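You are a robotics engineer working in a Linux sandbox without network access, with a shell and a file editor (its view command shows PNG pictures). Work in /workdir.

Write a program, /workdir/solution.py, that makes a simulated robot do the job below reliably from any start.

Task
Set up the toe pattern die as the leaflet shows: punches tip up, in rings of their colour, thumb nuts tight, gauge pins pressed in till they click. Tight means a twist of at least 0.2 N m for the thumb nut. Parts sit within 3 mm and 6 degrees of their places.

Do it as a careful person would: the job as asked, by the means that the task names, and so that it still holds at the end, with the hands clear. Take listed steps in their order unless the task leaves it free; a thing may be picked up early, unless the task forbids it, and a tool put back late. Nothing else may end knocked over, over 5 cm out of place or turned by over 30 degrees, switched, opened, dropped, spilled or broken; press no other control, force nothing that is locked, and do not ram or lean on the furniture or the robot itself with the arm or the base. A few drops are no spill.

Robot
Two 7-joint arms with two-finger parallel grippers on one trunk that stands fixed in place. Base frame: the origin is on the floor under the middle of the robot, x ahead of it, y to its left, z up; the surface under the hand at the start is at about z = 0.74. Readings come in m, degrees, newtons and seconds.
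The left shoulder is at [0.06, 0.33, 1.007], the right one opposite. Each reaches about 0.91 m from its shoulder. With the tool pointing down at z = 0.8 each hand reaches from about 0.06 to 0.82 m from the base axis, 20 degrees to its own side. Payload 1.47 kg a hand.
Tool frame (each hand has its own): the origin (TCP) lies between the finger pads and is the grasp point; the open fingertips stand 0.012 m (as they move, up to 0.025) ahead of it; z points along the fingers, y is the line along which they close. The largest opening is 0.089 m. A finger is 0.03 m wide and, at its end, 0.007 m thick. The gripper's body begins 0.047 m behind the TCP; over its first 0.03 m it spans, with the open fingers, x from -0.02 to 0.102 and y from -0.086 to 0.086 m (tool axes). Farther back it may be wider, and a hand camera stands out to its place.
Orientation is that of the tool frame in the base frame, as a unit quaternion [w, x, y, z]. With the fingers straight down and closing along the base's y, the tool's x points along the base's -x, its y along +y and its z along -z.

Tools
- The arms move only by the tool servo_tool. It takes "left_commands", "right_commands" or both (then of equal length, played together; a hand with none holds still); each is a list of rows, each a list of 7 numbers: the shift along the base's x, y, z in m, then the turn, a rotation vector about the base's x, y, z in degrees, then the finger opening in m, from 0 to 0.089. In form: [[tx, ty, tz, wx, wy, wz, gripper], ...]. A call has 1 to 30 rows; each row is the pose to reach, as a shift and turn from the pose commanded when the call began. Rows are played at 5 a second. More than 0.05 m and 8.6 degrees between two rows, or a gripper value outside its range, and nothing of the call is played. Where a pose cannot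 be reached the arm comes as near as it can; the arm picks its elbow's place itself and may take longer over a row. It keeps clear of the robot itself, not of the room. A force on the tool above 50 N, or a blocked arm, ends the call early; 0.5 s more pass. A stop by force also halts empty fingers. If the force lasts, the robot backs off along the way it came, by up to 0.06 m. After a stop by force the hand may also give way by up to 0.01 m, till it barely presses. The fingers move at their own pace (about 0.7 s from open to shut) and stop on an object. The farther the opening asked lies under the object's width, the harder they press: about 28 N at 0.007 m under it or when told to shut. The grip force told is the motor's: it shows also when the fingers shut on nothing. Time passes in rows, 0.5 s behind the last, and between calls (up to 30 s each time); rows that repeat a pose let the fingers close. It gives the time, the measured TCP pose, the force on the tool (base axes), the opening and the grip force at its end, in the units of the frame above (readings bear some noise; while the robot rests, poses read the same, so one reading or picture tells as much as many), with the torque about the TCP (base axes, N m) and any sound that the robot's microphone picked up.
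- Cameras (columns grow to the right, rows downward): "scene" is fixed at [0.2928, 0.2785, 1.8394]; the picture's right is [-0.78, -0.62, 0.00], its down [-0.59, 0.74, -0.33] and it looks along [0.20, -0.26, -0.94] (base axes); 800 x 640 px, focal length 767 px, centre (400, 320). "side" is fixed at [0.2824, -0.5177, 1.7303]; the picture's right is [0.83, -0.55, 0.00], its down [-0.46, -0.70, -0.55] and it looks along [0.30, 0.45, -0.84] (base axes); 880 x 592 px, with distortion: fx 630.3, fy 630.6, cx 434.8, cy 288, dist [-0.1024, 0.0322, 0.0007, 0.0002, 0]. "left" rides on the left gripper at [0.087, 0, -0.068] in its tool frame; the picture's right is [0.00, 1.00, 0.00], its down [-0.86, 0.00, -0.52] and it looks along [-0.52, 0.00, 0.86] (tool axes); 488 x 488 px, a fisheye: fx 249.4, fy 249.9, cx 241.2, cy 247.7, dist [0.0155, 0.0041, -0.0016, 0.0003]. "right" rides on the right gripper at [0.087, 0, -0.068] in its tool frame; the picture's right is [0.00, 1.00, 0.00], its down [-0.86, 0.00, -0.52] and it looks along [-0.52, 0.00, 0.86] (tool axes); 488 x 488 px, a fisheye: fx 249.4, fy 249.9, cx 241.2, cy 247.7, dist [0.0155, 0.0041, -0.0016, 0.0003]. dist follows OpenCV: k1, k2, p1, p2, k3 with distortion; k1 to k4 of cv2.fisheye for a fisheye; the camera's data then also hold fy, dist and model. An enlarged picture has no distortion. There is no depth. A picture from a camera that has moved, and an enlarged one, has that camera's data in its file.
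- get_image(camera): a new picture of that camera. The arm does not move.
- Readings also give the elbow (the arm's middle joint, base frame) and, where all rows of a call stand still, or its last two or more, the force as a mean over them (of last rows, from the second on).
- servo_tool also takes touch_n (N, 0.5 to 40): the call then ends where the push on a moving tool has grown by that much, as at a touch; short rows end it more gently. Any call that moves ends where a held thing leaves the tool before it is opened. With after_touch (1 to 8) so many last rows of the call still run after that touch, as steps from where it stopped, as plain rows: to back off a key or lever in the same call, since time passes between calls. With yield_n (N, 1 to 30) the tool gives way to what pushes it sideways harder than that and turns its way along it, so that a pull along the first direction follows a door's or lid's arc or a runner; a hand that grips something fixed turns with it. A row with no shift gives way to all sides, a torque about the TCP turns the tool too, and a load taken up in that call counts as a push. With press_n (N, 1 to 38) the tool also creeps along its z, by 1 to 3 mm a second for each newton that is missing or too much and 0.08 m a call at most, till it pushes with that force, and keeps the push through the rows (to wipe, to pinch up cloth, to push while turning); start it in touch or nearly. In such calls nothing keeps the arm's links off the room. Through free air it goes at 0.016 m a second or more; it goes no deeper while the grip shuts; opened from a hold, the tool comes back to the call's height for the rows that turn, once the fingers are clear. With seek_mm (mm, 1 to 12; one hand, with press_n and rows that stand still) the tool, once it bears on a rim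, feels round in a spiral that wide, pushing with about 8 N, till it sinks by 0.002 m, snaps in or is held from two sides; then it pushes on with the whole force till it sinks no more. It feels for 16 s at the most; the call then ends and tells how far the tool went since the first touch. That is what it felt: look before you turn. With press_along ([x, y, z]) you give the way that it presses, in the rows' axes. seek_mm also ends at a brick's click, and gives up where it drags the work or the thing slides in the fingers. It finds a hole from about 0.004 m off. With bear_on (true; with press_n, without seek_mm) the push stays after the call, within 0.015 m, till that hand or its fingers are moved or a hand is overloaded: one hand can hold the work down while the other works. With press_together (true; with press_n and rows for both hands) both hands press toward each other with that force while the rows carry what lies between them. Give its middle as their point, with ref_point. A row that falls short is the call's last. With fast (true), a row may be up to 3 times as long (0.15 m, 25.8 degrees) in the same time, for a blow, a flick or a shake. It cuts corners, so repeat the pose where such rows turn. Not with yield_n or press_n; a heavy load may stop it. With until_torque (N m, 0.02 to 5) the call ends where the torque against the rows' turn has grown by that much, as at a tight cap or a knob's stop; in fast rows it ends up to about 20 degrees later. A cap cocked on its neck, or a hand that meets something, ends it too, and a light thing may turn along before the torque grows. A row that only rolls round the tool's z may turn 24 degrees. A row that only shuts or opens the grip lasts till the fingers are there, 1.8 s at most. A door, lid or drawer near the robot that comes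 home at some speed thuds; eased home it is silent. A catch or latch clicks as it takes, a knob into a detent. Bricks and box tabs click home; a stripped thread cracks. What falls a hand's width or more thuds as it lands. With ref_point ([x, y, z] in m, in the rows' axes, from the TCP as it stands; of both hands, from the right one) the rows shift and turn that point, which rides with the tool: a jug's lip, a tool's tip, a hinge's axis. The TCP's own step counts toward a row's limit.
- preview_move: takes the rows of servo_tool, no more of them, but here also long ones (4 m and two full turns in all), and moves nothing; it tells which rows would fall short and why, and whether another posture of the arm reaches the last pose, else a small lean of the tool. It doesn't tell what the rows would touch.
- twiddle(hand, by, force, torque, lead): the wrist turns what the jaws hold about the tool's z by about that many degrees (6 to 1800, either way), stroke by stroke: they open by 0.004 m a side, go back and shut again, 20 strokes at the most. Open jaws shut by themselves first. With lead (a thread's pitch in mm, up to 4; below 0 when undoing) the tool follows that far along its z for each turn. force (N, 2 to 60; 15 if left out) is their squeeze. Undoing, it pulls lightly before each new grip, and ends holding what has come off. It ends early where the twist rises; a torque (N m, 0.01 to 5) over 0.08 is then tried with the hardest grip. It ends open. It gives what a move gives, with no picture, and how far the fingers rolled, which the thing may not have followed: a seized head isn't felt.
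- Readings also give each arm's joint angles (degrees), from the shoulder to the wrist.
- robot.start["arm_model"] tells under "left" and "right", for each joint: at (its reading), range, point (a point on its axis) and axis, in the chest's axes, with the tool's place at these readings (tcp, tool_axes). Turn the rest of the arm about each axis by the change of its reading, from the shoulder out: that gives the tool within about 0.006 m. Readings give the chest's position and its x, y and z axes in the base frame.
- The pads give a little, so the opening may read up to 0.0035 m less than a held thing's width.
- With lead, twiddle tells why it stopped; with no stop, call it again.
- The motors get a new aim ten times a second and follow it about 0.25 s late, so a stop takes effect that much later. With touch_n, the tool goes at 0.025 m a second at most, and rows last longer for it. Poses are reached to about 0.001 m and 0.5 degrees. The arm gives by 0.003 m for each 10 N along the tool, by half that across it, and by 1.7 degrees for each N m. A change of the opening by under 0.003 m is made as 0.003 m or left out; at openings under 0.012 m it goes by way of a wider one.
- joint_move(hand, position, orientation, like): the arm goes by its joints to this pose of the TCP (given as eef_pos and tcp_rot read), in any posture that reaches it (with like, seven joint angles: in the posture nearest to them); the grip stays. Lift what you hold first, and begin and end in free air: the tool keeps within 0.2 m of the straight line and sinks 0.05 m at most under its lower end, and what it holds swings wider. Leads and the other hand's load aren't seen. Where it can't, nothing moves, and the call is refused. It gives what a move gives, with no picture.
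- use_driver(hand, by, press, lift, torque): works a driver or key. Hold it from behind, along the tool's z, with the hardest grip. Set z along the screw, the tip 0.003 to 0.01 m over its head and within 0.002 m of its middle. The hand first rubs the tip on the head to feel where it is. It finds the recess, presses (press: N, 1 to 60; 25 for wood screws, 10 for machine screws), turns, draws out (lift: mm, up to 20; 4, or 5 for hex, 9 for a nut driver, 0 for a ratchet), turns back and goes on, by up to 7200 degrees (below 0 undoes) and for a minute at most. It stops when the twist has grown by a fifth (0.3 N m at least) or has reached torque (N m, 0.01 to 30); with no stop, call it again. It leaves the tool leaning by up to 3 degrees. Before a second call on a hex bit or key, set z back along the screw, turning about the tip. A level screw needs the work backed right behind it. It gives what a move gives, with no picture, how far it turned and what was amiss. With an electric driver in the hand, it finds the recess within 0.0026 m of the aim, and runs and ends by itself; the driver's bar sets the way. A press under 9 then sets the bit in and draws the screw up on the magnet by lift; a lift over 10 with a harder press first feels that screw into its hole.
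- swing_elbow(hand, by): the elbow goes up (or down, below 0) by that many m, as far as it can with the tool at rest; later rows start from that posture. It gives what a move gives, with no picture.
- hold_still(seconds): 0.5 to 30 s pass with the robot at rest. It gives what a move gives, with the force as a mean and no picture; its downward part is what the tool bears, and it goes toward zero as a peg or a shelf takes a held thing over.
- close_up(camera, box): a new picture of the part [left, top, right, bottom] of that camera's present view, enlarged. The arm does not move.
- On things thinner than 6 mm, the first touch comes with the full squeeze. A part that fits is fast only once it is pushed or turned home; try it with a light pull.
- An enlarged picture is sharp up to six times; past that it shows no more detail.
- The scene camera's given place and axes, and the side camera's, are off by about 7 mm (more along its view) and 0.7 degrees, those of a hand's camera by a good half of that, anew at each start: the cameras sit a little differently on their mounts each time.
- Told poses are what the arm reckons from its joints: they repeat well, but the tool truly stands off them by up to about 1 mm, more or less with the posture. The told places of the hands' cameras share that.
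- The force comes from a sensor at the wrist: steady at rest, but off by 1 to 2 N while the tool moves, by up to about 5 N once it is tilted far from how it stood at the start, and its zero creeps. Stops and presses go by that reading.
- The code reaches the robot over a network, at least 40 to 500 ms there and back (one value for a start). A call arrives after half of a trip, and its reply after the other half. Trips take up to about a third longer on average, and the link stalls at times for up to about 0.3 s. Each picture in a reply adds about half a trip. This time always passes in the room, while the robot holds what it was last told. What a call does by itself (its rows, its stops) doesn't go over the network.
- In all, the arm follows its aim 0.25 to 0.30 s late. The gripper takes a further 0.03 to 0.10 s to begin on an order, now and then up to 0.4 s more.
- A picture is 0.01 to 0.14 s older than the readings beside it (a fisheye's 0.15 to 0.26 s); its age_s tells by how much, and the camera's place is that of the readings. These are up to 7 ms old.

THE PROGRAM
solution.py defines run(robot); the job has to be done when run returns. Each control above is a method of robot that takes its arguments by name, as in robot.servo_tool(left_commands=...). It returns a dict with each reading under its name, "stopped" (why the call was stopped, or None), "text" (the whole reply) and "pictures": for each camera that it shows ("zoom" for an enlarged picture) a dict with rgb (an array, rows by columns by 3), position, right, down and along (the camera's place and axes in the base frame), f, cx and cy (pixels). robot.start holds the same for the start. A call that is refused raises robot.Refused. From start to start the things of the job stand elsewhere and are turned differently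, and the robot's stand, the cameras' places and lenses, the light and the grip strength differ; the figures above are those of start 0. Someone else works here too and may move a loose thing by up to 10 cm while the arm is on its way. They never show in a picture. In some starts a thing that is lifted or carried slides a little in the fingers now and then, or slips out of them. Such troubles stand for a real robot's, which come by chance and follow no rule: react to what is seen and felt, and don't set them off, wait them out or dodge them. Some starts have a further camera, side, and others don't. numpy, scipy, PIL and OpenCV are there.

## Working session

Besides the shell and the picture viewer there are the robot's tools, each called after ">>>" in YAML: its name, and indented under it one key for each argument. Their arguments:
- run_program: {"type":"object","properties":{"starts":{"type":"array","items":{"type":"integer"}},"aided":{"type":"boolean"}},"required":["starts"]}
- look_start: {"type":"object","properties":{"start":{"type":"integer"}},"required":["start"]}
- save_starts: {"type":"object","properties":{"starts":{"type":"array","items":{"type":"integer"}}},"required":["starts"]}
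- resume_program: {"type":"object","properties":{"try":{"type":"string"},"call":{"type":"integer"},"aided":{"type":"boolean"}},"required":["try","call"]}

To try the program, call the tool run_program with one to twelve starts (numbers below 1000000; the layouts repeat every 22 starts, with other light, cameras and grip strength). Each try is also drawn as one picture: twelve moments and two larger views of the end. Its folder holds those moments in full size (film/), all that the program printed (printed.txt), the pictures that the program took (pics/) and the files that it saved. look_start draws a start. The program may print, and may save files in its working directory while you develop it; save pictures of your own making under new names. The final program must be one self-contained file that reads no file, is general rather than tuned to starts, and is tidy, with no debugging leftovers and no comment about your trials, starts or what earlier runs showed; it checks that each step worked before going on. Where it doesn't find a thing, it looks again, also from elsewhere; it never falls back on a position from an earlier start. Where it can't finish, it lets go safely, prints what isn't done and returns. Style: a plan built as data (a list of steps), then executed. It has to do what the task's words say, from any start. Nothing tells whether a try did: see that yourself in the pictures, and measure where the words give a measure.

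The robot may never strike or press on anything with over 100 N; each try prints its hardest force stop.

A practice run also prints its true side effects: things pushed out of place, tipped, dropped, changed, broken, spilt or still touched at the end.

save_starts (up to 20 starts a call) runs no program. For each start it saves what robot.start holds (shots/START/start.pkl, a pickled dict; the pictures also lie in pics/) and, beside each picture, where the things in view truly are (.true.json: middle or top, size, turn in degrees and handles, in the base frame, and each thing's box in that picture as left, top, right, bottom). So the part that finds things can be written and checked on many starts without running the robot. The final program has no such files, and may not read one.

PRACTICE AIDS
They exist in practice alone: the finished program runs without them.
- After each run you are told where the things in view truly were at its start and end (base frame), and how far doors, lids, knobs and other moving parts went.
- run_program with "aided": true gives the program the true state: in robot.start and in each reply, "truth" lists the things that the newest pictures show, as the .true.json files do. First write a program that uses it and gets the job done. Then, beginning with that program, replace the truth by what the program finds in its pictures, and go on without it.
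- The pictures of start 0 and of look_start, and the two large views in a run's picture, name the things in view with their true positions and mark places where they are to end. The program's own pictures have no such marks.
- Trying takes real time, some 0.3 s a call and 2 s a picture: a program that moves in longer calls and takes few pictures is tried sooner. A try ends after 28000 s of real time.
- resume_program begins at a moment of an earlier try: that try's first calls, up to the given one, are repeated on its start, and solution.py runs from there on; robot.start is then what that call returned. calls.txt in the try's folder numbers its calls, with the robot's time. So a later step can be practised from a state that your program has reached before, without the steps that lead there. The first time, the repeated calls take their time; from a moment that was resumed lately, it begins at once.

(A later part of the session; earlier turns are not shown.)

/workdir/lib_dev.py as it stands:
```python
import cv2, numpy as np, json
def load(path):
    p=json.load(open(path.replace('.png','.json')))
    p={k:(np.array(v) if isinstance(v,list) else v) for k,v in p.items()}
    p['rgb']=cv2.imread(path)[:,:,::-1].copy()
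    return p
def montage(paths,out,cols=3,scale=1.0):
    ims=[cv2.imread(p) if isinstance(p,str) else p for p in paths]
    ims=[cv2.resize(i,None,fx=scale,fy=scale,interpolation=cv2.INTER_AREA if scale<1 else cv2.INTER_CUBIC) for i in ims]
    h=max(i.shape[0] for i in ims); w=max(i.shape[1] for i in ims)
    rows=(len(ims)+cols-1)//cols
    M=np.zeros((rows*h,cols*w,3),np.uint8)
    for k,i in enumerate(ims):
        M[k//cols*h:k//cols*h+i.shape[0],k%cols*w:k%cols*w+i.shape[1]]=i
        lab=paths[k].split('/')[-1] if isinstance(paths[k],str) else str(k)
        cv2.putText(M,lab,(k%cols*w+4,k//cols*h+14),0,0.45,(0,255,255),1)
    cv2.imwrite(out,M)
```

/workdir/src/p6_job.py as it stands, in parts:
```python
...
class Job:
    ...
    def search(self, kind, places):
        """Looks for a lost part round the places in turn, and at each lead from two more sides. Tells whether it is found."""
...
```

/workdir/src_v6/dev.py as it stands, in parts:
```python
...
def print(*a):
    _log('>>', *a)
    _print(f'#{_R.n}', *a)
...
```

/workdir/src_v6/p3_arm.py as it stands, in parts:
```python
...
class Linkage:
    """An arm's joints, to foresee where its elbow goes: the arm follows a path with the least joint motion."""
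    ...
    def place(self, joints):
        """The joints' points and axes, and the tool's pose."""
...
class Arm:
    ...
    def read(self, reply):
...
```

>>> run_program:
  starts: [2048,2049,2050,2051,2052,2053]

```text
start 2048: the program ran to its end; ended at 855 s after 434 calls; force stops 0; side effects: die spring is still touched; picture: runs/036_start2048/film.png
truly, at the start (base frame, m): backing plate middle [0.545, 0.348, 0.762], turned -76.0 degrees; punch holder middle [0.633, 0.37, 0.769], turned -76.0 degrees; stripper plate middle [0.458, 0.326, 0.763], turned -76.0 degrees; large punch middle [0.556, -0.178, 0.765], turned -87.0 degrees; medium punch middle [0.512, -0.1, 0.765], turned -87.0 degrees; medium punch middle [0.559, -0.218, 0.765], turned -87.0 degrees; medium punch middle [0.594, -0.136, 0.765], turned -87.0 degrees; medium punch middle [0.521, -0.26, 0.765], turned -87.0 degrees; small punch middle [0.514, -0.14, 0.765], turned -87.0 degrees; small punch middle [0.517, -0.18, 0.765], turned -87.0 degrees; small punch middle [0.519, -0.22, 0.765], turned -87.0 degrees; small punch middle [0.552, -0.098, 0.765], turned -87.0 degrees; small punch middle [0.554, -0.138, 0.765], turned -87.0 degrees; small punch middle [0.561, -0.258, 0.765], turned -87.0 degrees; urethane spring middle [0.722, 0.212, 0.748], turned 119.0 degrees; urethane spring middle [0.428, 0.11, 0.748], turned -137.0 degrees
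truly, at the end (base frame, m): backing plate middle [0.617, 0.09, 0.762], turned -90.0 degrees; punch holder middle [0.617, 0.09, 0.773], turned -90.0 degrees; stripper plate middle [0.458, 0.326, 0.763], turned -76.0 degrees; large punch middle [0.617, 0.09, 0.784], turned -59.0 degrees; medium punch middle [0.636, 0.09, 0.784], turned -105.0 degrees; medium punch middle [0.617, 0.128, 0.784], turned -59.0 degrees; medium punch middle [0.617, 0.052, 0.784], turned -74.0 degrees; medium punch middle [0.598, 0.09, 0.784], turned -75.0 degrees; small punch middle [0.632, 0.07, 0.784], turned -29.0 degrees; small punch middle [0.618, 0.033, 0.784], turned -14.0 degrees; small punch middle [0.631, 0.11, 0.784], turned -75.0 degrees; small punch middle [0.617, 0.147, 0.784], turned -135.0 degrees; small punch middle [0.603, 0.07, 0.784], turned -73.0 degrees; small punch middle [0.602, 0.11, 0.784], turned -15.0 degrees; urethane spring middle [0.722, 0.212, 0.748], turned 119.0 degrees; urethane spring middle [0.519, 0.124, 0.8], turned 14.0 degrees
 (right hand): the arm was blocked; the commanded pose is now the measured one
#403 Setback: the right arm was stopped: stopped in row 3 (right hand): the arm was blocked (forearm on something outside); the commanded pose is now the measured one
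#405 Setback: the right arm was stopped: stopped in row 6 (right hand): the arm was blocked; the commanded pose is now the measured one
#407 Setback: the right arm was stopped: stopped in row 6 (right hand): the arm was blocked; the commanded pose is now the measured one
#409 Setback: the right arm was stopped: stopped in row 6 (right hand): the arm was blocked; the commanded pose is now the measured one
#411 Setback: the right arm was stopped: stopped in row 6 (right hand): the arm was blocked; the commanded pose is now the measured one
#413 Setback: the right arm was stopped: stopped in row 6 (right hand): the arm was blocked; the commanded pose is now the measured one
#415 Setback: the right arm was stopped: stopped in row 6 (right hand): the arm was blocked (forearm on something outside); the commanded pose is now the measured one
#418 Setback: the right arm was stopped: stopped in row 8 (right hand): the arm was blocked (forearm on something outside); the commanded pose is now the measured one
#420 Setback: the right arm was stopped: stopped in row 6 (right hand): the arm was blocked; the commanded pose is now the measured one
#422 Setback: the right arm was stopped: stopped in row 6 (right hand): the arm was blocked; the commanded pose is now the measured one
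#424 Setback: the right arm was stopped: stopped in row 6 (right hand): the arm was blocked (forearm on something outside); the commanded pose is now the measured one
#426 Setback: the right arm was stopped: stopped in row 6 (right hand): the arm was blocked (forearm on something outside); the commanded pose is now the measured one
#428 Setback: the right arm was stopped: stopped in row 6 (right hand): the arm was blocked; the commanded pose is now the measured one
#430 Setback: the right arm was stopped: stopped in row 7 (right hand): the arm was blocked; the commanded pose is now the measured one
#432 Setback: the right arm was stopped: stopped in row 6 (right hand): the arm was blocked (forearm on something outside); the commanded pose is now the measured one
#434 Setback: the right arm was stopped: stopped in row 6 (right hand): the arm was blocked (forearm on something outside); the commanded pose is now the measured one
#434 ENDED at step 13 t=854

start 2049: the program ran to its end; ended at 1907 s after 969 calls; force stops 0; side effects: none; picture: runs/036_start2049/film.png
truly, at the start (base frame, m): backing plate middle [0.754, 0.373, 0.762], turned -79.0 degrees; punch holder middle [0.842, 0.391, 0.769], turned -79.0 degrees; stripper plate middle [0.665, 0.356, 0.763], turned -79.0 degrees; large punch middle [0.565, -0.202, 0.765], turned -84.0 degrees; medium punch middle [0.518, -0.126, 0.765], turned -84.0 degrees; medium punch middle [0.569, -0.242, 0.765], turned -84.0 degrees; medium punch middle [0.601, -0.158, 0.765], turned -84.0 degrees; medium punch middle [0.533, -0.285, 0.765], turned -84.0 degrees; small punch middle [0.521, -0.166, 0.765], turned -84.0 degrees; small punch middle [0.525, -0.206, 0.765], turned -84.0 degrees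; small punch middle [0.529, -0.246, 0.765], turned -84.0 degrees; small punch middle [0.557, -0.122, 0.765], turned -84.0 degrees; small punch middle [0.561, -0.162, 0.765], turned -84.0 degrees; small punch middle [0.573, -0.282, 0.765], turned -84.0 degrees; urethane spring middle [0.702, -0.385, 0.748], turned -83.0 degrees; urethane spring middle [0.627, -0.371, 0.748], turned -36.0 degrees
truly, at the end (base frame, m): backing plate middle [0.667, 0.04, 0.762], turned -90.0 degrees; punch holder middle [0.667, 0.04, 0.773], turned -90.0 degrees; stripper plate middle [0.667, 0.04, 0.801], turned -90.0 degrees; large punch middle [0.667, 0.04, 0.784], turned -75.0 degrees; medium punch middle [0.686, 0.04, 0.784], turned -75.0 degrees; medium punch middle [0.667, 0.078, 0.784], turned -60.0 degrees; medium punch middle [0.667, 0.002, 0.784], turned -78.0 degrees; medium punch middle [0.648, 0.04, 0.784], turned -60.0 degrees; small punch middle [0.667, -0.017, 0.784], turned -14.0 degrees; small punch middle [0.681, 0.019, 0.784], turned -29.0 degrees; small punch middle [0.681, 0.06, 0.784], turned -60.0 degrees; small punch middle [0.667, 0.096, 0.784], turned 45.0 degrees; small punch middle [0.653, 0.02, 0.784], turned -70.0 degrees; small punch middle [0.653, 0.06, 0.784], turned -30.0 degrees; urethane spring middle [0.667, 0.122, 0.79], turned -38.0 degrees; urethane spring middle [0.667, -0.042, 0.79], turned -19.0 degrees
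#327 Setback: FORCED drop of the spring at [583.0, 41.0, 834.0]
#406 Setback: the fingers met something beside the spring
#439 Setback: the fingers met something beside the spring
#473 Setback: the fingers met something beside the spring
#507 Setback: the fingers met something beside the spring
#541 Setback: the fingers met something beside the spring
#578 Setback: the fingers met something beside the spring
#608 Setback: the hands cannot get at the spring
#640 Setback: the fingers met something beside the spring
#674 Setback: the fingers met something beside the spring
#750 Setback: FORCED drop of the stripper plate at [615.0, 69.0, 822.0]
#763 found stripper plate [569.0, 68.0, 743.0] tilt 0
#766 Setback: the hands cannot get at the stripper plate
#781 found stripper plate [556.0, 57.0, 743.0] tilt 0
#863 Setback: FORCED drop of the gauge pin at [724.0, 82.0, 779.0]
#876 found gauge pin [707.0, 87.0, 790.0] tilt 19
#912 Setback: FORCED drop of the gauge pin at [650.0, -169.0, 755.0]
#926 found gauge pin [664.0, -192.0, 747.0] tilt 86
#969 DONE t=1907

start 2050: the program ran to its end; ended at 2798 s after 925 calls; force stops 0; side effects: none; picture: runs/036_start2050/film.png
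truly, at the start (base frame, m): backing plate middle [0.523, 0.196, 0.762], turned -97.0 degrees; punch holder middle [0.612, 0.185, 0.769], turned -97.0 degrees; stripper plate middle [0.434, 0.206, 0.763], turned -97.0 degrees; large punch middle [0.548, -0.326, 0.765], turned -94.0 degrees; medium punch middle [0.515, -0.243, 0.765], turned -94.0 degrees; medium punch middle [0.545, -0.366, 0.765], turned -94.0 degrees; medium punch middle [0.591, -0.289, 0.765], turned -94.0 degrees; medium punch middle [0.502, -0.402, 0.765], turned -94.0 degrees; small punch middle [0.512, -0.283, 0.765], turned -94.0 degrees; small punch middle [0.509, -0.323, 0.765], turned -94.0 degrees; small punch middle [0.505, -0.362, 0.765], turned -94.0 degrees; small punch middle [0.555, -0.246, 0.765], turned -94.0 degrees; small punch middle [0.551, -0.286, 0.765], turned -94.0 degrees; small punch middle [0.542, -0.405, 0.765], turned -94.0 degrees; urethane spring middle [0.714, -0.38, 0.748], turned 37.0 degrees; urethane spring middle [0.702, -0.507, 0.748], turned 34.0 degrees
truly, at the end (base frame, m): backing plate middle [0.617, -0.06, 0.762], turned -90.0 degrees; punch holder middle [0.616, -0.061, 0.773], turned -90.0 degrees; stripper plate middle [0.617, -0.06, 0.801], turned -90.0 degrees; large punch middle [0.617, -0.06, 0.784], turned -56.0 degrees; medium punch middle [0.635, -0.06, 0.784], turned -101.0 degrees; medium punch middle [0.617, -0.023, 0.784], turned -57.0 degrees; medium punch middle [0.616, -0.099, 0.784], turned -75.0 degrees; medium punch middle [0.597, -0.06, 0.784], turned -75.0 degrees; small punch middle [0.616, -0.118, 0.784], turned -15.0 degrees; small punch middle [0.631, -0.04, 0.784], turned -60.0 degrees; small punch middle [0.617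, -0.004, 0.784], turned 0.0 degrees; small punch middle [0.63, -0.081, 0.784], turned -29.0 degrees; small punch middle [0.602, -0.08, 0.784], turned -73.0 degrees; small punch middle [0.602, -0.041, 0.784], turned -15.0 degrees; urethane spring middle [0.617, -0.142, 0.79], turned 135.0 degrees; urethane spring middle [0.617, 0.022, 0.79], turned 107.0 degrees
#166 Setback: the medium punch is not where it should be
#193 found medium punch [641.0, -60.0, 786.0] tilt 90
#445 Setback: FORCED drop of the spring at [672.0, -278.0, 760.0]
#459 found spring [705.0, -285.0, 750.0] tilt 90
#521 Setback: FORCED drop of the stripper plate at [506.0, 60.0, 773.0]
#535 found stripper plate [506.0, 58.0, 756.0] tilt 7
#590 Setback: FORCED drop of the thumb nut at [701.0, -104.0, 778.0]
#604 found thumb nut [733.0, -126.0, 749.0] tilt 180
#660 Setback: the thumb nut does not come tight
#707 Setback: FORCED drop of the gauge pin at [609.0, -330.0, 772.0]
#922 Giving up: the gauge pin cannot be found
#925 ENDED at step 18 t=2798

start 2051: the program ran to its end; ended at 1735 s after 723 calls; force stops 0; side effects: none; picture: runs/036_start2051/film.png
truly, at the start (base frame, m): backing plate middle [0.578, 0.304, 0.762], turned -69.0 degrees; punch holder middle [0.661, 0.337, 0.769], turned -69.0 degrees; stripper plate middle [0.494, 0.271, 0.763], turned -69.0 degrees; large punch middle [0.622, -0.3, 0.765], turned -90.0 degrees; medium punch middle [0.582, -0.22, 0.765], turned -90.0 degrees; medium punch middle [0.622, -0.34, 0.765], turned -90.0 degrees; medium punch middle [0.662, -0.26, 0.765], turned -90.0 degrees; medium punch middle [0.582, -0.38, 0.765], turned -90.0 degrees; small punch middle [0.582, -0.26, 0.765], turned -90.0 degrees; small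 punch middle [0.582, -0.3, 0.765], turned -90.0 degrees; small punch middle [0.582, -0.34, 0.765], turned -90.0 degrees; small punch middle [0.622, -0.22, 0.765], turned -90.0 degrees; small punch middle [0.622, -0.26, 0.765], turned -90.0 degrees; small punch middle [0.622, -0.38, 0.765], turned -90.0 degrees; urethane spring middle [0.743, -0.176, 0.748], turned 121.0 degrees; urethane spring middle [0.851, -0.249, 0.748], turned -76.0 degrees
truly, at the end (base frame, m): backing plate middle [0.667, -0.01, 0.762], turned -90.0 degrees; punch holder middle [0.667, -0.011, 0.773], turned -90.0 degrees; stripper plate middle [0.667, -0.01, 0.801], turned -90.0 degrees; large punch middle [0.666, -0.01, 0.784], turned -56.0 degrees; medium punch middle [0.686, -0.01, 0.784], turned -96.0 degrees; medium punch middle [0.667, 0.027, 0.784], turned -56.0 degrees; medium punch middle [0.667, -0.048, 0.784], turned -65.0 degrees; medium punch middle [0.648, -0.01, 0.784], turned -56.0 degrees; small punch middle [0.667, -0.068, 0.784], turned 166.0 degrees; small punch middle [0.681, 0.009, 0.784], turned -47.0 degrees; small punch middle [0.666, 0.047, 0.784], turned 0.0 degrees; small punch middle [0.653, 0.009, 0.784], turned -45.0 degrees; small punch middle [0.653, -0.031, 0.784], turned -38.0 degrees; small punch middle [0.681, -0.03, 0.784], turned -13.0 degrees; urethane spring middle [0.667, 0.071, 0.79], turned 165.0 degrees; urethane spring middle [0.667, -0.093, 0.79], turned -1.0 degrees
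#262 Setback: the small punch does not go in
#440 Setback: the stripper plate slipped out of the fingers
#454 found stripper plate [504.0, 250.0, 763.0] tilt 0
#481 Setback: FORCED drop of the thumb nut at [598.0, -64.0, 779.0]
#495 found thumb nut [546.0, -73.0, 749.0] tilt 180
#566 Setback: FORCED drop of the thumb nut at [680.0, -104.0, 834.0]
#579 found thumb nut [693.0, -183.0, 748.0] tilt 1
#585 Setback: the thumb nut slipped out of the fingers
#599 found thumb nut [691.0, -184.0, 748.0] tilt 1
#633 Setback: FORCED drop of the gauge pin at [698.0, -186.0, 756.0]
#647 found gauge pin [729.0, -193.0, 746.0] tilt 88
#723 DONE t=1735

start 2052: the program ran to its end; ended at 1803 s after 784 calls; force stops 0; side effects: none; picture: runs/036_start2052/film.png
truly, at the start (base frame, m): backing plate middle [0.563, 0.224, 0.762], turned -68.0 degrees; punch holder middle [0.647, 0.257, 0.769], turned -68.0 degrees; stripper plate middle [0.48, 0.19, 0.763], turned -68.0 degrees; large punch middle [0.597, -0.378, 0.765], turned -99.0 degrees; medium punch middle [0.569, -0.293, 0.765], turned -99.0 degrees; medium punch middle [0.591, -0.418, 0.765], turned -99.0 degrees; medium punch middle [0.643, -0.345, 0.765], turned -99.0 degrees; medium punch middle [0.545, -0.451, 0.765], turned -99.0 degrees; small punch middle [0.563, -0.333, 0.765], turned -99.0 degrees; small punch middle [0.557, -0.372, 0.765], turned -99.0 degrees; small punch middle [0.551, -0.412, 0.765], turned -99.0 degrees; small punch middle [0.609, -0.299, 0.765], turned -99.0 degrees; small punch middle [0.603, -0.339, 0.765], turned -99.0 degrees; small punch middle [0.585, -0.457, 0.765], turned -99.0 degrees; urethane spring middle [0.407, -0.228, 0.748], turned 48.0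 degrees; urethane spring middle [0.69, -0.625, 0.748], turned 167.0 degrees
truly, at the end (base frame, m): backing plate middle [0.617, -0.109, 0.762], turned -90.0 degrees; punch holder middle [0.617, -0.11, 0.773], turned -90.0 degrees; stripper plate middle [0.618, -0.111, 0.801], turned -90.0 degrees; large punch middle [0.617, -0.111, 0.784], turned -78.0 degrees; medium punch middle [0.637, -0.111, 0.784], turned -90.0 degrees; medium punch middle [0.618, -0.072, 0.784], turned -39.0 degrees; medium punch middle [0.617, -0.148, 0.784], turned -75.0 degrees; medium punch middle [0.598, -0.11, 0.784], turned -75.0 degrees; small punch middle [0.631, -0.09, 0.784], turned -79.0 degrees; small punch middle [0.617, -0.167, 0.784], turned -180.0 degrees; small punch middle [0.618, -0.053, 0.784], turned 0.0 degrees; small punch middle [0.603, -0.09, 0.784], turned -30.0 degrees; small punch middle [0.603, -0.13, 0.784], turned -73.0 degrees; small punch middle [0.632, -0.13, 0.784], turned 13.0 degrees; urethane spring middle [0.617, -0.029, 0.79], turned 92.0 degrees; urethane spring middle [0.617, -0.193, 0.79], turned -103.0 degrees
#346 Setback: FORCED drop of the stripper plate at [514.0, 72.0, 773.0]
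#360 found stripper plate [516.0, 71.0, 757.0] tilt 8
#389 Setback: FORCED drop of the thumb nut at [671.0, -260.0, 775.0]
#403 found thumb nut [673.0, -273.0, 752.0] tilt 51
#406 Setback: the hands cannot get at the thumb nut
#420 found thumb nut [657.0, -264.0, 752.0] tilt 52
#423 Setback: the hands cannot get at the thumb nut
#437 found thumb nut [677.0, -263.0, 751.0] tilt 52
#440 Setback: the hands cannot get at the thumb nut
#454 found thumb nut [702.0, -269.0, 751.0] tilt 52
#531 Setback: FORCED drop of the gauge pin at [658.0, -115.0, 774.0]
#544 found gauge pin [712.0, -66.0, 757.0] tilt 111
#566 Setback: the fingers missed the gauge pin
#587 found gauge pin [498.0, -120.0, 746.0] tilt 86
#643 Setback: FORCED drop of the gauge pin at [662.0, -262.0, 756.0]
#657 found gauge pin [642.0, -270.0, 746.0] tilt 86
#661 Setback: the fingers met something beside the gauge pin
#714 Setback: the fingers missed the gauge pin
#734 found gauge pin [500.0, -118.0, 745.0] tilt 85
#784 DONE t=1803

start 2053: the program ran to its end; ended at 2622 s after 1112 calls; force stops 0; side effects: none; picture: runs/036_start2053/film.png
truly, at the start (base frame, m): backing plate middle [0.558, 0.167, 0.762], turned -79.0 degrees; punch holder middle [0.647, 0.184, 0.769], turned -79.0 degrees; stripper plate middle [0.47, 0.15, 0.763], turned -79.0 degrees; large punch middle [0.607, -0.387, 0.765], turned -94.0 degrees; medium punch middle [0.573, -0.305, 0.765], turned -94.0 degrees; medium punch middle [0.605, -0.427, 0.765], turned -94.0 degrees; medium punch middle [0.65, -0.35, 0.765], turned -94.0 degrees; medium punch middle [0.562, -0.464, 0.765], turned -94.0 degrees; small punch middle [0.57, -0.345, 0.765], turned -94.0 degrees; small punch middle [0.567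, -0.384, 0.765], turned -94.0 degrees; small punch middle [0.565, -0.424, 0.765], turned -94.0 degrees; small punch middle [0.613, -0.307, 0.765], turned -94.0 degrees; small punch middle [0.61, -0.347, 0.765], turned -94.0 degrees; small punch middle [0.602, -0.467, 0.765], turned -94.0 degrees; urethane spring middle [0.758, -0.161, 0.748], turned 161.0 degrees; urethane spring middle [0.777, -0.32, 0.748], turned 54.0 degrees
truly, at the end (base frame, m): backing plate middle [0.667, -0.11, 0.762], turned -90.0 degrees; punch holder middle [0.666, -0.111, 0.773], turned -90.0 degrees; stripper plate middle [0.667, -0.11, 0.801], turned -90.0 degrees; large punch middle [0.667, -0.111, 0.784], turned -76.0 degrees; medium punch middle [0.647, -0.111, 0.784], turned -76.0 degrees; medium punch middle [0.667, -0.073, 0.784], turned -59.0 degrees; medium punch middle [0.666, -0.149, 0.784], turned -75.0 degrees; medium punch middle [0.686, -0.11, 0.784], turned -60.0 degrees; small punch middle [0.667, -0.167, 0.784], turned -179.0 degrees; small punch middle [0.667, -0.053, 0.784], turned 0.0 degrees; small punch middle [0.681, -0.091, 0.784], turned -59.0 degrees; small punch middle [0.653, -0.131, 0.784], turned -59.0 degrees; small punch middle [0.681, -0.131, 0.784], turned -126.0 degrees; small punch middle [0.653, -0.091, 0.784], turned 0.0 degrees; urethane spring middle [0.666, -0.028, 0.79], turned 68.0 degrees; urethane spring middle [0.667, -0.192, 0.79], turned -105.0 degrees
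#303 Setback: FORCED drop of the spring at [723.0, -101.0, 778.0]
#317 found spring [781.0, -61.0, 748.0] tilt 0
#342 Setback: FORCED drop of the spring at [693.0, -208.0, 798.0]
#356 found spring [697.0, -216.0, 770.0] tilt 90
#416 Setback: FORCED drop of the stripper plate at [547.0, 12.0, 773.0]
#430 found stripper plate [547.0, 12.0, 754.0] tilt 7
#458 Setback: FORCED drop of the thumb nut at [670.0, -104.0, 825.0]
#471 found thumb nut [670.0, -111.0, 812.0] tilt 1
#504 Setback: FORCED drop of the thumb nut at [666.0, -256.0, 776.0]
#518 found thumb nut [669.0, -282.0, 755.0] tilt 126
#608 Setback: FORCED drop of the gauge pin at [701.0, -71.0, 775.0]
#704 found gauge pin [800.0, -72.0, 746.0] tilt 90
#773 Setback: FORCED drop of the gauge pin at [716.0, -209.0, 775.0]
#989 found gauge pin [820.0, -139.0, 745.0] tilt 85
#992 Setback: the hands cannot get at the gauge pin
#1006 found gauge pin [818.0, -159.0, 746.0] tilt 89
#1011 Setback: the fingers missed the gauge pin
#1025 found gauge pin [830.0, -171.0, 746.0] tilt 86
#1051 Setback: the fingers missed the gauge pin
#1053 Setback: the left arm was stopped: stopped in row 3 (left hand): the held thing left the tool; the commanded pose is now the measured one
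#1069 found gauge pin [502.0, -114.0, 745.0] tilt 88
#1112 DONE t=2622
```

```bash
cd /workdir; grep -n ">>" runs/036_start2048/log.txt | head -5 | cut -c1-200; awk '/^  #[0-9]+/{n=substr($1,2)+0} (n>=290&&n<=335)' runs/036_start2048/log.txt | grep -v "aim err\|^    f0\|close_up\|^      [a-z]" | sed -e "s/'position.*'like'/like/" -e "s/; the commanded.*//" | cut -c1-260 | tail -42
```

```text
669:>> Setback: FORCED drop of the spring at [477.0, 125.0, 760.0]
695:>> found spring [480.0, 95.0, 750.0] tilt 90
719:>> Setback: the right arm was stopped: stopped in row 5 (right hand): the arm was blocked (forearm on something outside); the commanded pose is now the measured one
724:>> Setback: the right arm was stopped: stopped in row 6 (right hand): the arm was blocked; the commanded pose is now the measured one
729:>> Setback: the right arm was stopped: stopped in row 9 (right hand): the arm was blocked; the commanded pose is now the measured one
==== state 13 at call 298, real 490 s, cpu 37 s
  -- choose spring at [428.6, 110.3, 740.0] left att [-30.0, -0.0, -0.0] gap 21/37 cost 3.3  cpu 0.1
  #299 t564 servo r 1  p[599.8, 67.7, 873.0] g12.8 F[0.5, -0.2, 0.1] j[34, 46, 3, 64, -3, 69, 8] ey-0.19 
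  #300 t568 servo r 14  p[459.6, -230.3, 1040.1] g88.8 F[0.6, -0.2, 0.3] j[22, -33, -4, 146, -17, 39, 28] ey-0.38 
  #301 t570 joint l 0 {'hand': 'left', like: [-45.59295919127515, -37.773779965244934, 34.283022969206456, 140.4246292963176, 37.087914761720974, 46.55398055528023, -31.835310394696815]} p[489.8, 359.6, 1054.7] g88.8 F[-0.6, -0.7, 0.5] j[-43, -36, 32, 140, 35,
  #302 t571 joint l 0 {'hand': 'left', like: [-31.41630471933617, -33.53192192125173, 23.184884191898778, 141.52757552929103, 25.468766060295884, 41.956587587267116, -23.29559920098888]} p[489.7, 360.0, 1054.5] g88.8 F[-0.6, -0.6, 0.8] j[-33, -34, 24, 141, 27,
  #303 t572 joint l 0 {'hand': 'left', like: [-17.128255598651865, -31.356193229879036, 10.954289018259164, 142.24850468742758, 13.88796859364223, 39.370031385176446, -14.671214791350456]} p[489.9, 359.6, 1054.7] g88.8 F[-0.5, -0.6, 0.5] j[-17, -31, 11, 142, 1
  #304 t573 joint l 0 {'hand': 'left', like: [-2.904215615311354, -30.835564087240147, -1.700005388863698, 142.55090420419515, 2.2571824028183642, 38.36622664533457, -5.97101470437798]} p[489.8, 359.5, 1055.2] g88.8 F[-0.8, -0.7, 0.6] j[-3, -30, -1, 142, 2, 38
  #305 t577 servo l 14  p[429.1, 110.0, 814.2] g37.2 F[-0.6, -0.4, 0.3] j[13, 7, 16, 136, -3, 36, 3] ey0.29 
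  #307 t579 servo l 2  p[428.2, 110.1, 791.8] g37.2 F[-0.6, -0.3, 0.7] j[14, 10, 16, 137, -5, 32, 5] ey0.29 
  #308 t581 servo l 6 {'touch_n': 5} p[428.2, 109.8, 769.7] g37.2 F[-0.6, -0.9, 0.7] j[14, 14, 15, 137, -7, 28, 6] ey0.29 
  #309 t582 servo l 3  p[428.3, 109.9, 769.6] g20.4 F[-1.0, -1.0, 0.8] j[14, 14, 15, 137, -7, 28, 6] ey0.29 
  #310 t584 servo l 3  p[428.2, 109.9, 791.9] g20.4 F[-0.8, -0.6, 0.1] j[14, 10, 16, 137, -5, 32, 5] ey0.29 
  #311 t587 servo l 11  p[471.5, 139.2, 785.7] g20.4 F[-1.0, -0.3, 0.7] j[-24, 16, 46, 142, 65, 12, -73] ey0.34 
  #312 t588 servo l 3  p[471.5, 139.2, 785.7] g29.6 F[-0.7, -0.3, 0.9] j[-24, 16, 46, 142, 65, 12, -73] ey0.34 
  #313 t590 servo l 3  p[471.5, 139.2, 785.7] g29.6 F[-0.8, -0.5, 0.8] j[-24, 16, 46, 142, 65, 12, -73] ey0.34 
>> Setback: FORCED drop of the spring at [477.0, 125.0, 760.0]
  #314 t592 servo l 3  p[471.5, 139.2, 785.7] g34.4 F[-0.9, -0.5, 0.2] j[-24, 16, 46, 142, 65, 12, -73] ey0.34 
  #315 t594 servo l 7  p[470.8, 139.7, 830.7] g34.4 F[-0.9, -0.5, 0.2] j[-24, 4, 45, 143, 60, 21, -64] ey0.32 
  #316 t595 servo r 3  p[459.7, -230.3, 1040.1] g88.8 F[0.4, -0.1, 0.2] j[22, -33, -4, 146, -17, 39, 28] ey-0.38 
  #317 t596 servo l 2  p[471.1, 140.5, 881.4] g34.4 F[-0.8, -0.5, 0.3] j[-25, -6, 44, 143, 57, 32, -57] ey0.30 
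  #318 t601 servo l 19  p[475.8, 128.9, 900.0] g88.8 F[-0.9, -0.8, 0.3] j[-19, 4, 46, 125, -3, 51, -76] ey0.31 
  #320 t606 servo l 20  p[475.7, 129.1, 900.0] g88.8 F[-0.9, -0.9, 0.5] j[-9, 3, 35, 125, -2, 51, 78] ey0.31 
  #321 t608 servo l 6  p[475.8, 129.2, 900.0] g88.8 F[-1.1, -1.1, 0.3] j[-8, 3, 34, 125, -2, 51, 101] ey0.31 
  -- sighting spring 0.74 at [480.2, 95.0, 750.4] tilt 90 yaw -66
  -- sighting spring 0.74 at [480.2, 95.0, 750.4] tilt 90 yaw 115
  -- sighting spring 0.74 at [480.2, 95.0, 750.5] tilt 90 yaw 114
  #323 t615 servo l 10  p[480.5, 94.5, 899.7] g88.8 F[-1.1, -0.1, 0.4] j[-12, 9, 43, 120, -7, 53, 56] ey0.31 
  #325 t621 servo l 20  p[480.4, 94.8, 899.9] g88.8 F[-0.4, -0.4, 0.1] j[-32, 14, 64, 120, -16, 54, -94] ey0.34 
  #326 t623 servo l 6  p[480.1, 94.8, 899.6] g88.8 F[-0.6, -0.6, 0.6] j[-35, 16, 68, 120, -19, 55, -115] ey0.35 
  -- sighting spring 0.60 at [480.2, 95.0, 750.4] tilt 90 yaw 114
  -- sighting spring 0.60 at [480.2, 95.0, 750.4] tilt 90 yaw -66
>> found spring [480.0, 95.0, 750.0] tilt 90
==== state f327 at call 327, real 542 s, cpu 43 s
  -- choose spring at [483.6, 87.7, 750.4] right att [114.0, -20.0, 0.0] gap 21/37 cost 35.2 STOPOVER ([500.0, 90.0, 740.0], 0) cpu 1.2
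  #328 t630 servo l 20  p[488.5, 315.4, 1017.5] g88.8 F[-0.6, -0.9, 0.3] j[-58, -37, 45, 137, 50, 59, -63] ey0.18 
  #329 t632 servo l 7  p[489.7, 359.6, 1040.0] g88.8 F[-0.7, -0.6, 0.2] j[-62, -46, 46, 140, 53, 54, -43] ey0.14 
  #330 t638 servo r 25  p[473.2, 110.5, 814.9] g36.8 F[0.2, -0.5, 0.6] j[56, 43, -4, 80, -15, 67, -54] ey-0.13 
  #332 t639 servo r 2  p[474.7, 110.3, 792.7] g36.8 F[0.3, -0.7, 0.9] j[56, 45, -4, 80, -15, 64, -53] ey-0.13 
  #333 t642 servo r 12 {'touch_n': 5} p[474.5, 110.2, 767.6] g36.8 F[0.3, -0.6, 1.1] j[55, 47, -4, 80, -16, 62, -52] ey-0.12 ["stopped in row 12 (right hand): the force on the tool changed by as much as was asked
  #334 t643 servo r 1  p[474.4, 110.1, 768.8] g36.8 F[0.1, -0.5, 0.4] j[55, 47, -4, 80, -16, 62, -52] ey-0.13 
  #335 t645 servo r 3  p[474.4, 110.2, 769.4] g20.4 F[0.4, -0.5, 0.4] j[55, 47, -4, 80, -16, 62, -52] ey-0.13 
```

View /workdir/runs/036_start2048/film.png

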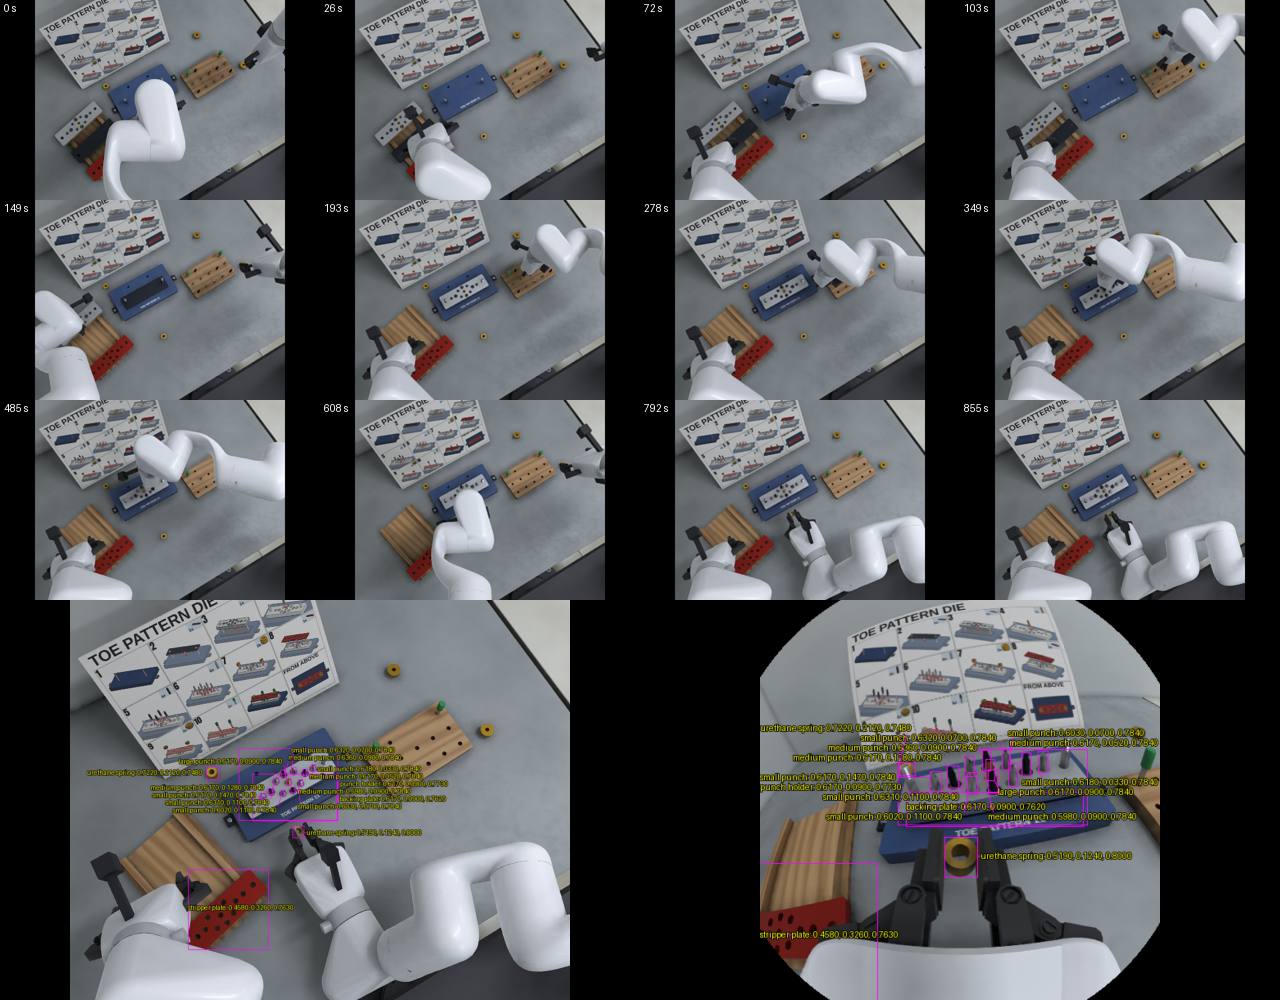

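```bash
cd /workdir && awk '/^  #[0-9]+/{n=substr($1,2)+0} (n>=336&&n<=356)||(n>=400&&n<=407)' runs/036_start2048/log.txt | grep -v "aim err\|^    f0\|close_up\|^      [a-z]\|>>" | sed -e "s/'position.*'like'/like/" -e "s/; the commanded.*//" -e "s/'hardest press[^']*', //" | cut -c1-290; python3 - <<'EOF'
import pickle,numpy as np
s=pickle.load(open('/workdir/shots/0/start.pkl','rb'))
m=s['arm_model']['right']
print(np.round(m['range']).tolist()); print(np.round(m['point'],3).tolist()); print(np.round(m['at']).tolist())
EOF
```

```text
  #336 t646 servo r 3  p[474.2, 110.1, 790.8] g20.4 F[0.3, -0.5, 0.5] j[55, 45, -4, 80, -16, 64, -53] ey-0.13 
  #337 t653 servo r 30  p[480.8, 90.0, 786.8] g20.4 F[0.7, -0.6, 0.2] j[70, 62, 0, 96, 78, -64, -22] ey-0.06 
  -- let_down target [500.0, 89.68, 740.0] drop 0.0 att [2.8, 69.5, -2.8] hold [-15.85, 0.27, 27.41, -147.28, -1.01, -102.14]
  #339 t655 servo r 5 {'touch_n': 6} p[480.8, 91.8, 778.3] g20.4 F[0.7, -0.4, 0.6] j[70, 63, 0, 95, 78, -64, -22] ey-0.06 ['the right forearm leant on something, up to 48 N', 'stops so far: 1', 'stopped in row 5 (right hand): the arm was blocked (forearm on something outside)
  #340 t657 servo r 7  p[480.8, 91.3, 822.9] g20.4 F[0.8, -0.5, 0.7] j[69, 56, 0, 99, 80, -64, -25] ey-0.07 ['the right forearm leant on something, up to 7 N', 'stops so far: 1']
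  #341 t659 servo r 11  p[483.7, 92.8, 781.5] g20.4 F[0.3, -0.1, 0.4] j[69, 65, 0, 91, 81, -65, -24] ey-0.06 ['the right forearm leant on something, up to 62 N', 'stops so far: 2', 'stopped in row 6 (right hand): the arm was blocked
  #342 t661 servo r 7  p[484.3, 93.0, 826.7] g20.4 F[0.7, -0.6, 0.4] j[69, 58, 0, 95, 82, -65, -28] ey-0.07 ['stops so far: 2']
  #343 t664 servo r 13  p[482.2, 92.0, 780.4] g20.4 F[0.8, -0.4, 0.5] j[69, 64, 0, 93, 80, -65, -23] ey-0.06 ['the right forearm leant on something, up to 25 N', 'stops so far: 3', 'stopped in row 9 (right hand): the arm was blocked
  #344 t666 servo r 7  p[482.6, 92.9, 825.3] g20.4 F[0.5, -0.2, 0.7] j[69, 57, 0, 96, 81, -64, -27] ey-0.07 ['the right forearm leant on something, up to 10 N', 'stops so far: 3']
  #345 t668 servo r 12  p[482.6, 92.1, 780.4] g20.4 F[0.6, -0.4, 0.5] j[69, 64, 0, 92, 80, -65, -23] ey-0.06 ['the right forearm leant on something, up to 18 N', 'stops so far: 4', 'stopped in row 6 (right hand): the arm was blocked (forearm on something outside)
  #346 t670 servo r 7  p[483.5, 91.5, 825.2] g20.4 F[0.8, -0.5, 0.5] j[69, 57, 1, 96, 81, -65, -27] ey-0.07 ['stops so far: 4']
  #347 t672 servo r 12  p[483.2, 91.8, 781.2] g20.4 F[0.5, -0.5, 0.5] j[69, 64, 0, 92, 80, -65, -23] ey-0.06 ['the right forearm leant on something, up to 36 N', 'stops so far: 5', 'stopped in row 6 (right hand): the arm was blocked
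  #348 t674 servo r 7  p[483.0, 90.7, 825.6] g20.4 F[0.6, -0.3, 0.6] j[69, 57, 1, 96, 81, -65, -27] ey-0.07 ['the right forearm leant on something, up to 5 N', 'stops so far: 5']
  #349 t676 servo r 13  p[482.8, 91.3, 781.9] g20.4 F[0.8, -0.5, 0.8] j[69, 64, 0, 92, 80, -65, -23] ey-0.06 ['the right forearm leant on something, up to 28 N', 'stops so far: 6', 'stopped in row 7 (right hand): the arm was blocked
  #350 t679 servo r 7  p[482.7, 90.2, 826.0] g20.4 F[0.5, -0.6, 0.4] j[68, 57, 1, 96, 81, -65, -27] ey-0.07 ['the right forearm leant on something, up to 6 N', 'stops so far: 6']
  #351 t681 servo r 13  p[483.3, 90.4, 781.9] g20.4 F[0.8, -0.3, 1.0] j[69, 64, 0, 92, 80, -65, -23] ey-0.06 ['the right forearm leant on something, up to 35 N', 'stops so far: 7', 'stopped in row 7 (right hand): the arm was blocked
  #352 t683 servo r 7  p[483.0, 90.2, 826.1] g20.4 F[0.8, -0.1, 0.6] j[68, 57, 1, 96, 81, -65, -26] ey-0.07 ['the right forearm leant on something, up to 6 N', 'stops so far: 7']
  #353 t685 servo r 13  p[484.1, 89.7, 782.0] g20.4 F[0.5, -0.7, 0.6] j[68, 64, 1, 93, 80, -66, -23] ey-0.06 ['the right forearm leant on something, up to 28 N', 'stops so far: 8', 'stopped in row 7 (right hand): the arm was blocked
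  #354 t687 servo r 7  p[483.9, 89.4, 827.0] g20.4 F[0.6, -0.2, 0.8] j[68, 57, 1, 97, 81, -65, -26] ey-0.07 ['stops so far: 8']
  #355 t690 servo r 13  p[483.9, 89.3, 781.9] g20.4 F[0.8, -0.4, 0.6] j[68, 64, 1, 93, 79, -66, -23] ey-0.06 ['the right forearm leant on something, up to 31 N', 'stops so far: 9', 'stopped in row 7 (right hand): the arm was blocked
  #356 t692 servo r 7  p[483.8, 89.3, 827.1] g20.4 F[1.0, -0.6, 0.7] j[68, 57, 1, 97, 81, -66, -26] ey-0.07 ['stops so far: 9']
  #400 t784 servo r 16  p[492.5, 109.0, 800.0] g20.4 F[0.6, 0.0, 0.7] j[54, 69, 20, 85, 65, -80, -24] ey-0.08 ['the right forearm leant on something, up to 28 N', 'stops so far: 30', 'stopped in row 6 (right hand): the arm was blocked (forearm on something outside)
  #401 t786 servo r 7  p[492.1, 108.9, 844.2] g20.4 F[0.6, -0.4, 0.4] j[53, 62, 21, 90, 67, -80, -27] ey-0.09 ['stops so far: 30']
  #402 t788 servo r 17  p[492.5, 110.3, 801.7] g20.4 F[0.7, 0.0, 0.7] j[55, 69, 19, 85, 66, -80, -24] ey-0.08 ['the right forearm leant on something, up to 48 N', 'stops so far: 31', 'stopped in row 6 (right hand): the arm was blocked
  #403 t789 servo r 29 {'touch_n': 5} p[492.9, 111.5, 801.9] g20.4 F[0.9, -0.4, 0.6] j[55, 69, 19, 85, 65, -80, -23] ey-0.08 ['the right forearm leant on something, up to 39 N', 'stops so far: 32', 'stopped in row 3 (right hand): the arm was blocked (forearm on something outside)
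  #404 t792 servo r 7  p[492.7, 111.8, 846.8] g20.4 F[0.8, -0.3, 0.6] j[54, 62, 20, 89, 67, -80, -26] ey-0.09 ['the right forearm leant on something, up to 5 N', 'stops so far: 32']
  #405 t794 servo r 16  p[493.5, 110.9, 802.3] g20.4 F[1.0, -0.1, 1.0] j[55, 69, 19, 85, 66, -79, -23] ey-0.08 ['the right forearm leant on something, up to 28 N', 'stops so far: 33', 'stopped in row 6 (right hand): the arm was blocked
  #406 t796 servo r 7  p[493.1, 111.6, 847.7] g20.4 F[0.8, -0.3, 0.8] j[54, 62, 20, 89, 68, -79, -26] ey-0.09 ['stops so far: 33']
  #407 t798 servo r 18  p[493.4, 113.1, 803.7] g20.4 F[0.9, -0.6, 0.7] j[55, 69, 18, 85, 66, -79, -22] ey-0.08 ['the right forearm leant on something, up to 20 N', 'stops so far: 34', 'stopped in row 6 (right hand): the arm was blocked
[[-175.0, 175.0], [-116.0, 118.0], [-175.0, 175.0], [-3.0, 181.0], [-175.0, 175.0], [-95.0, 178.0], [-175.0, 175.0]]
[[0.06, -0.33, 0.0], [0.06, -0.33, 0.0], [-0.033, -0.499, 0.221], [0.012, -0.49, 0.246], [0.333, -0.353, 0.288], [0.333, -0.353, 0.288], [0.399, -0.316, 0.19]]
[61.0, -41.0, -42.0, 128.0, -26.0, 85.0, -151.0]
```

```bash
cd /workdir && export OMP_NUM_THREADS=1 && cat > tmp/w3.py <<'EOF'
exec(open('tmp/ds.py').read())
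import re
s=pickle.load(open('shots/0/start.pkl','rb'))
L={'l':Linkage(s,'left'),'r':Linkage(s,'right')}
np.set_printoptions(suppress=True,linewidth=200)
for j in ([70,63,0,95,78,-64,-22],[69,65,0,91,81,-65,-24],[55,69,19,85,66,-80,-24],[55,47,-4,80,-16,62,-52]):
    p,a,t=L['r'].place(np.array(j,float)); print(j); print('  elbow',p[3].round(),'wrist',p[4].round(),'p7',p[6].round(),'tcp',t[:3,3].round(),'ax4',a[3].round(2),'ax5',a[4].round(2),'ax6',a[5].round(2))
print()
for f in sorted(glob.glob('runs/0[23][0-9]_*/log.txt')):
    lines=open(f).read().split('\n')
    for i,l in enumerate(lines):
        m=re.search(r'let_down target (\[.*?\]) drop .* att (\[.*?\])',l)
        if m and abs(eval(m[2])[1])>45:
            nx=[x for x in lines[i+1:i+8] if ' servo ' in x][-1]
            side=re.search(r'servo (.)',nx)[1]; j=eval(re.search(r' j(\[.*?\])',nx)[1])
            p,a,t=L[side].place(np.array(j,float))
            print(f[5:18],side,np.round(eval(m[1])),np.round(eval(m[2])),j,'elbow',p[3].round(),'wrist z',p[4][2].round(),'ax6z',a[5][2].round(2),'BLOCKED' if any('blocked' in x for x in lines[i+1:i+8]) else '')
            if '2048' in f: break
EOF
python3 tmp/w3.py
```

```text
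[70, 63, 0, 95, 78, -64, -22]
  elbow [ 157.  -62. 1093.] wrist [226. 126. 805.] p7 [341.  98. 838.] tcp [482. 101. 787.] ax4 [-0.94  0.34  0.  ] ax5 [ 0.13  0.35 -0.93] ax6 [0.12 0.92 0.37]
[69, 65, 0, 91, 81, -65, -24]
  elbow [ 163.  -61. 1083.] wrist [238. 135. 802.] p7 [351.  98. 835.] tcp [492.  92. 786.] ax4 [-0.93  0.36  0.  ] ax5 [ 0.15  0.38 -0.91] ax6 [0.18 0.9  0.4 ]
[55, 69, 19, 85, 66, -80, -24]
  elbow [ 213.  -81. 1066.] wrist [246. 156. 809.] p7 [355. 112. 847.] tcp [500. 109. 810.] ax4 [-0.84  0.45  0.3 ] ax5 [-0.03  0.53 -0.85] ax6 [0.15 0.84 0.52]
[55, 47, -4, 80, -16, 62, -52]
  elbow [ 206. -127. 1169.] wrist [ 408.  122. 1025.] p7 [461. 158. 920.] tcp [483. 115. 778.] ax4 [-0.79  0.61 -0.05] ax5 [ 0.51  0.61 -0.6 ] ax6 [-0.85  0.45 -0.27]

026_start2006 r [ 556. -246.  745.] [-50.  69.  -0.] [25, 27, 12, 126, -85, 75, 151] elbow [ 217. -244. 1245.] wrist z 978.0 ax6z -0.45 
026_start2007 r [ 579. -221.  745.] [18. 70. -3.] [27, 43, -18, 148, -6, -80, 11] elbow [ 278. -237. 1187.] wrist z 844.0 ax6z -0.19 
026_start2009 r [ 500. -111.  740.] [31. 70. -1.] [74, 53, -19, 144, 51, -65, 23] elbow [ 149.  -81. 1144.] wrist z 805.0 ax6z -0.36 BLOCKED
026_start2009 r [ 500. -111.  740.] [ 1. 70. -1.] [75, 47, -20, 146, 51, -64, 19] elbow [ 141.  -95. 1171.] wrist z 831.0 ax6z -0.3 
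026_start2011 r [ 651. -225.  745.] [-1. 70. -0.] [41, 46, -24, 136, 18, -63, 17] elbow [ 258. -186. 1176.] wrist z 849.0 ax6z -0.28 
030_start2025 r [500. -60. 740.] [-14.  63.  -1.] [69, 45, -6, 120, 88, -56, -15] elbow [ 153. -104. 1177.] wrist z 868.0 ax6z 0.26 
036_start2048 r [500.  90. 740.] [ 3. 70. -3.] [69, 65, 0, 91, 81, -65, -24] elbow [ 163.  -61. 1083.] wrist z 802.0 ax6z 0.4 BLOCKED
036_start2049 l [500.  40. 740.] [-76.  55.   1.] [0, 19, 20, 132, 99, 37, -146] elbow [ 202.  312. 1268.] wrist z 1012.0 ax6z -0.47 
036_start2050 r [500. -60. 740.] [-29.  70.  -1.] [23, 38, 37, 122, -95, 90, 152] elbow [ 244. -217. 1212.] wrist z 958.0 ax6z -0.44 
036_start2050 r [500. -60. 740.] [-14.  62.  -1.] [26, 22, 25, 134, -102, 63, 149] elbow [ 188. -243. 1261.] wrist z 990.0 ax6z -0.45 
036_start2051 r [500. -11. 740.] [-13.  69.  -2.] [28, 34, 32, 125, -103, 79, 149] elbow [ 224. -211. 1225.] wrist z 961.0 ax6z -0.46 
036_start2052 r [ 500. -110.  740.] [76. 51. -0.] [-70, 73, 69, 138, -66, 14, -33] elbow [ 204. -582. 1075.] wrist z 917.0 ax6z 0.42 
036_start2053 r [ 500. -110.  740.] [-30.  70.   0.] [37, 28, 17, 130, -92, 75, 155] elbow [ 196. -208. 1242.] wrist z 960.0 ax6z -0.39 
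036_start2053 r [ 500. -110.  740.] [75. 64. -0.] [-72, 74, 68, 144, -15, 4, -85] elbow [ 195. -588. 1069.] wrist z 910.0 ax6z 0.89 
```

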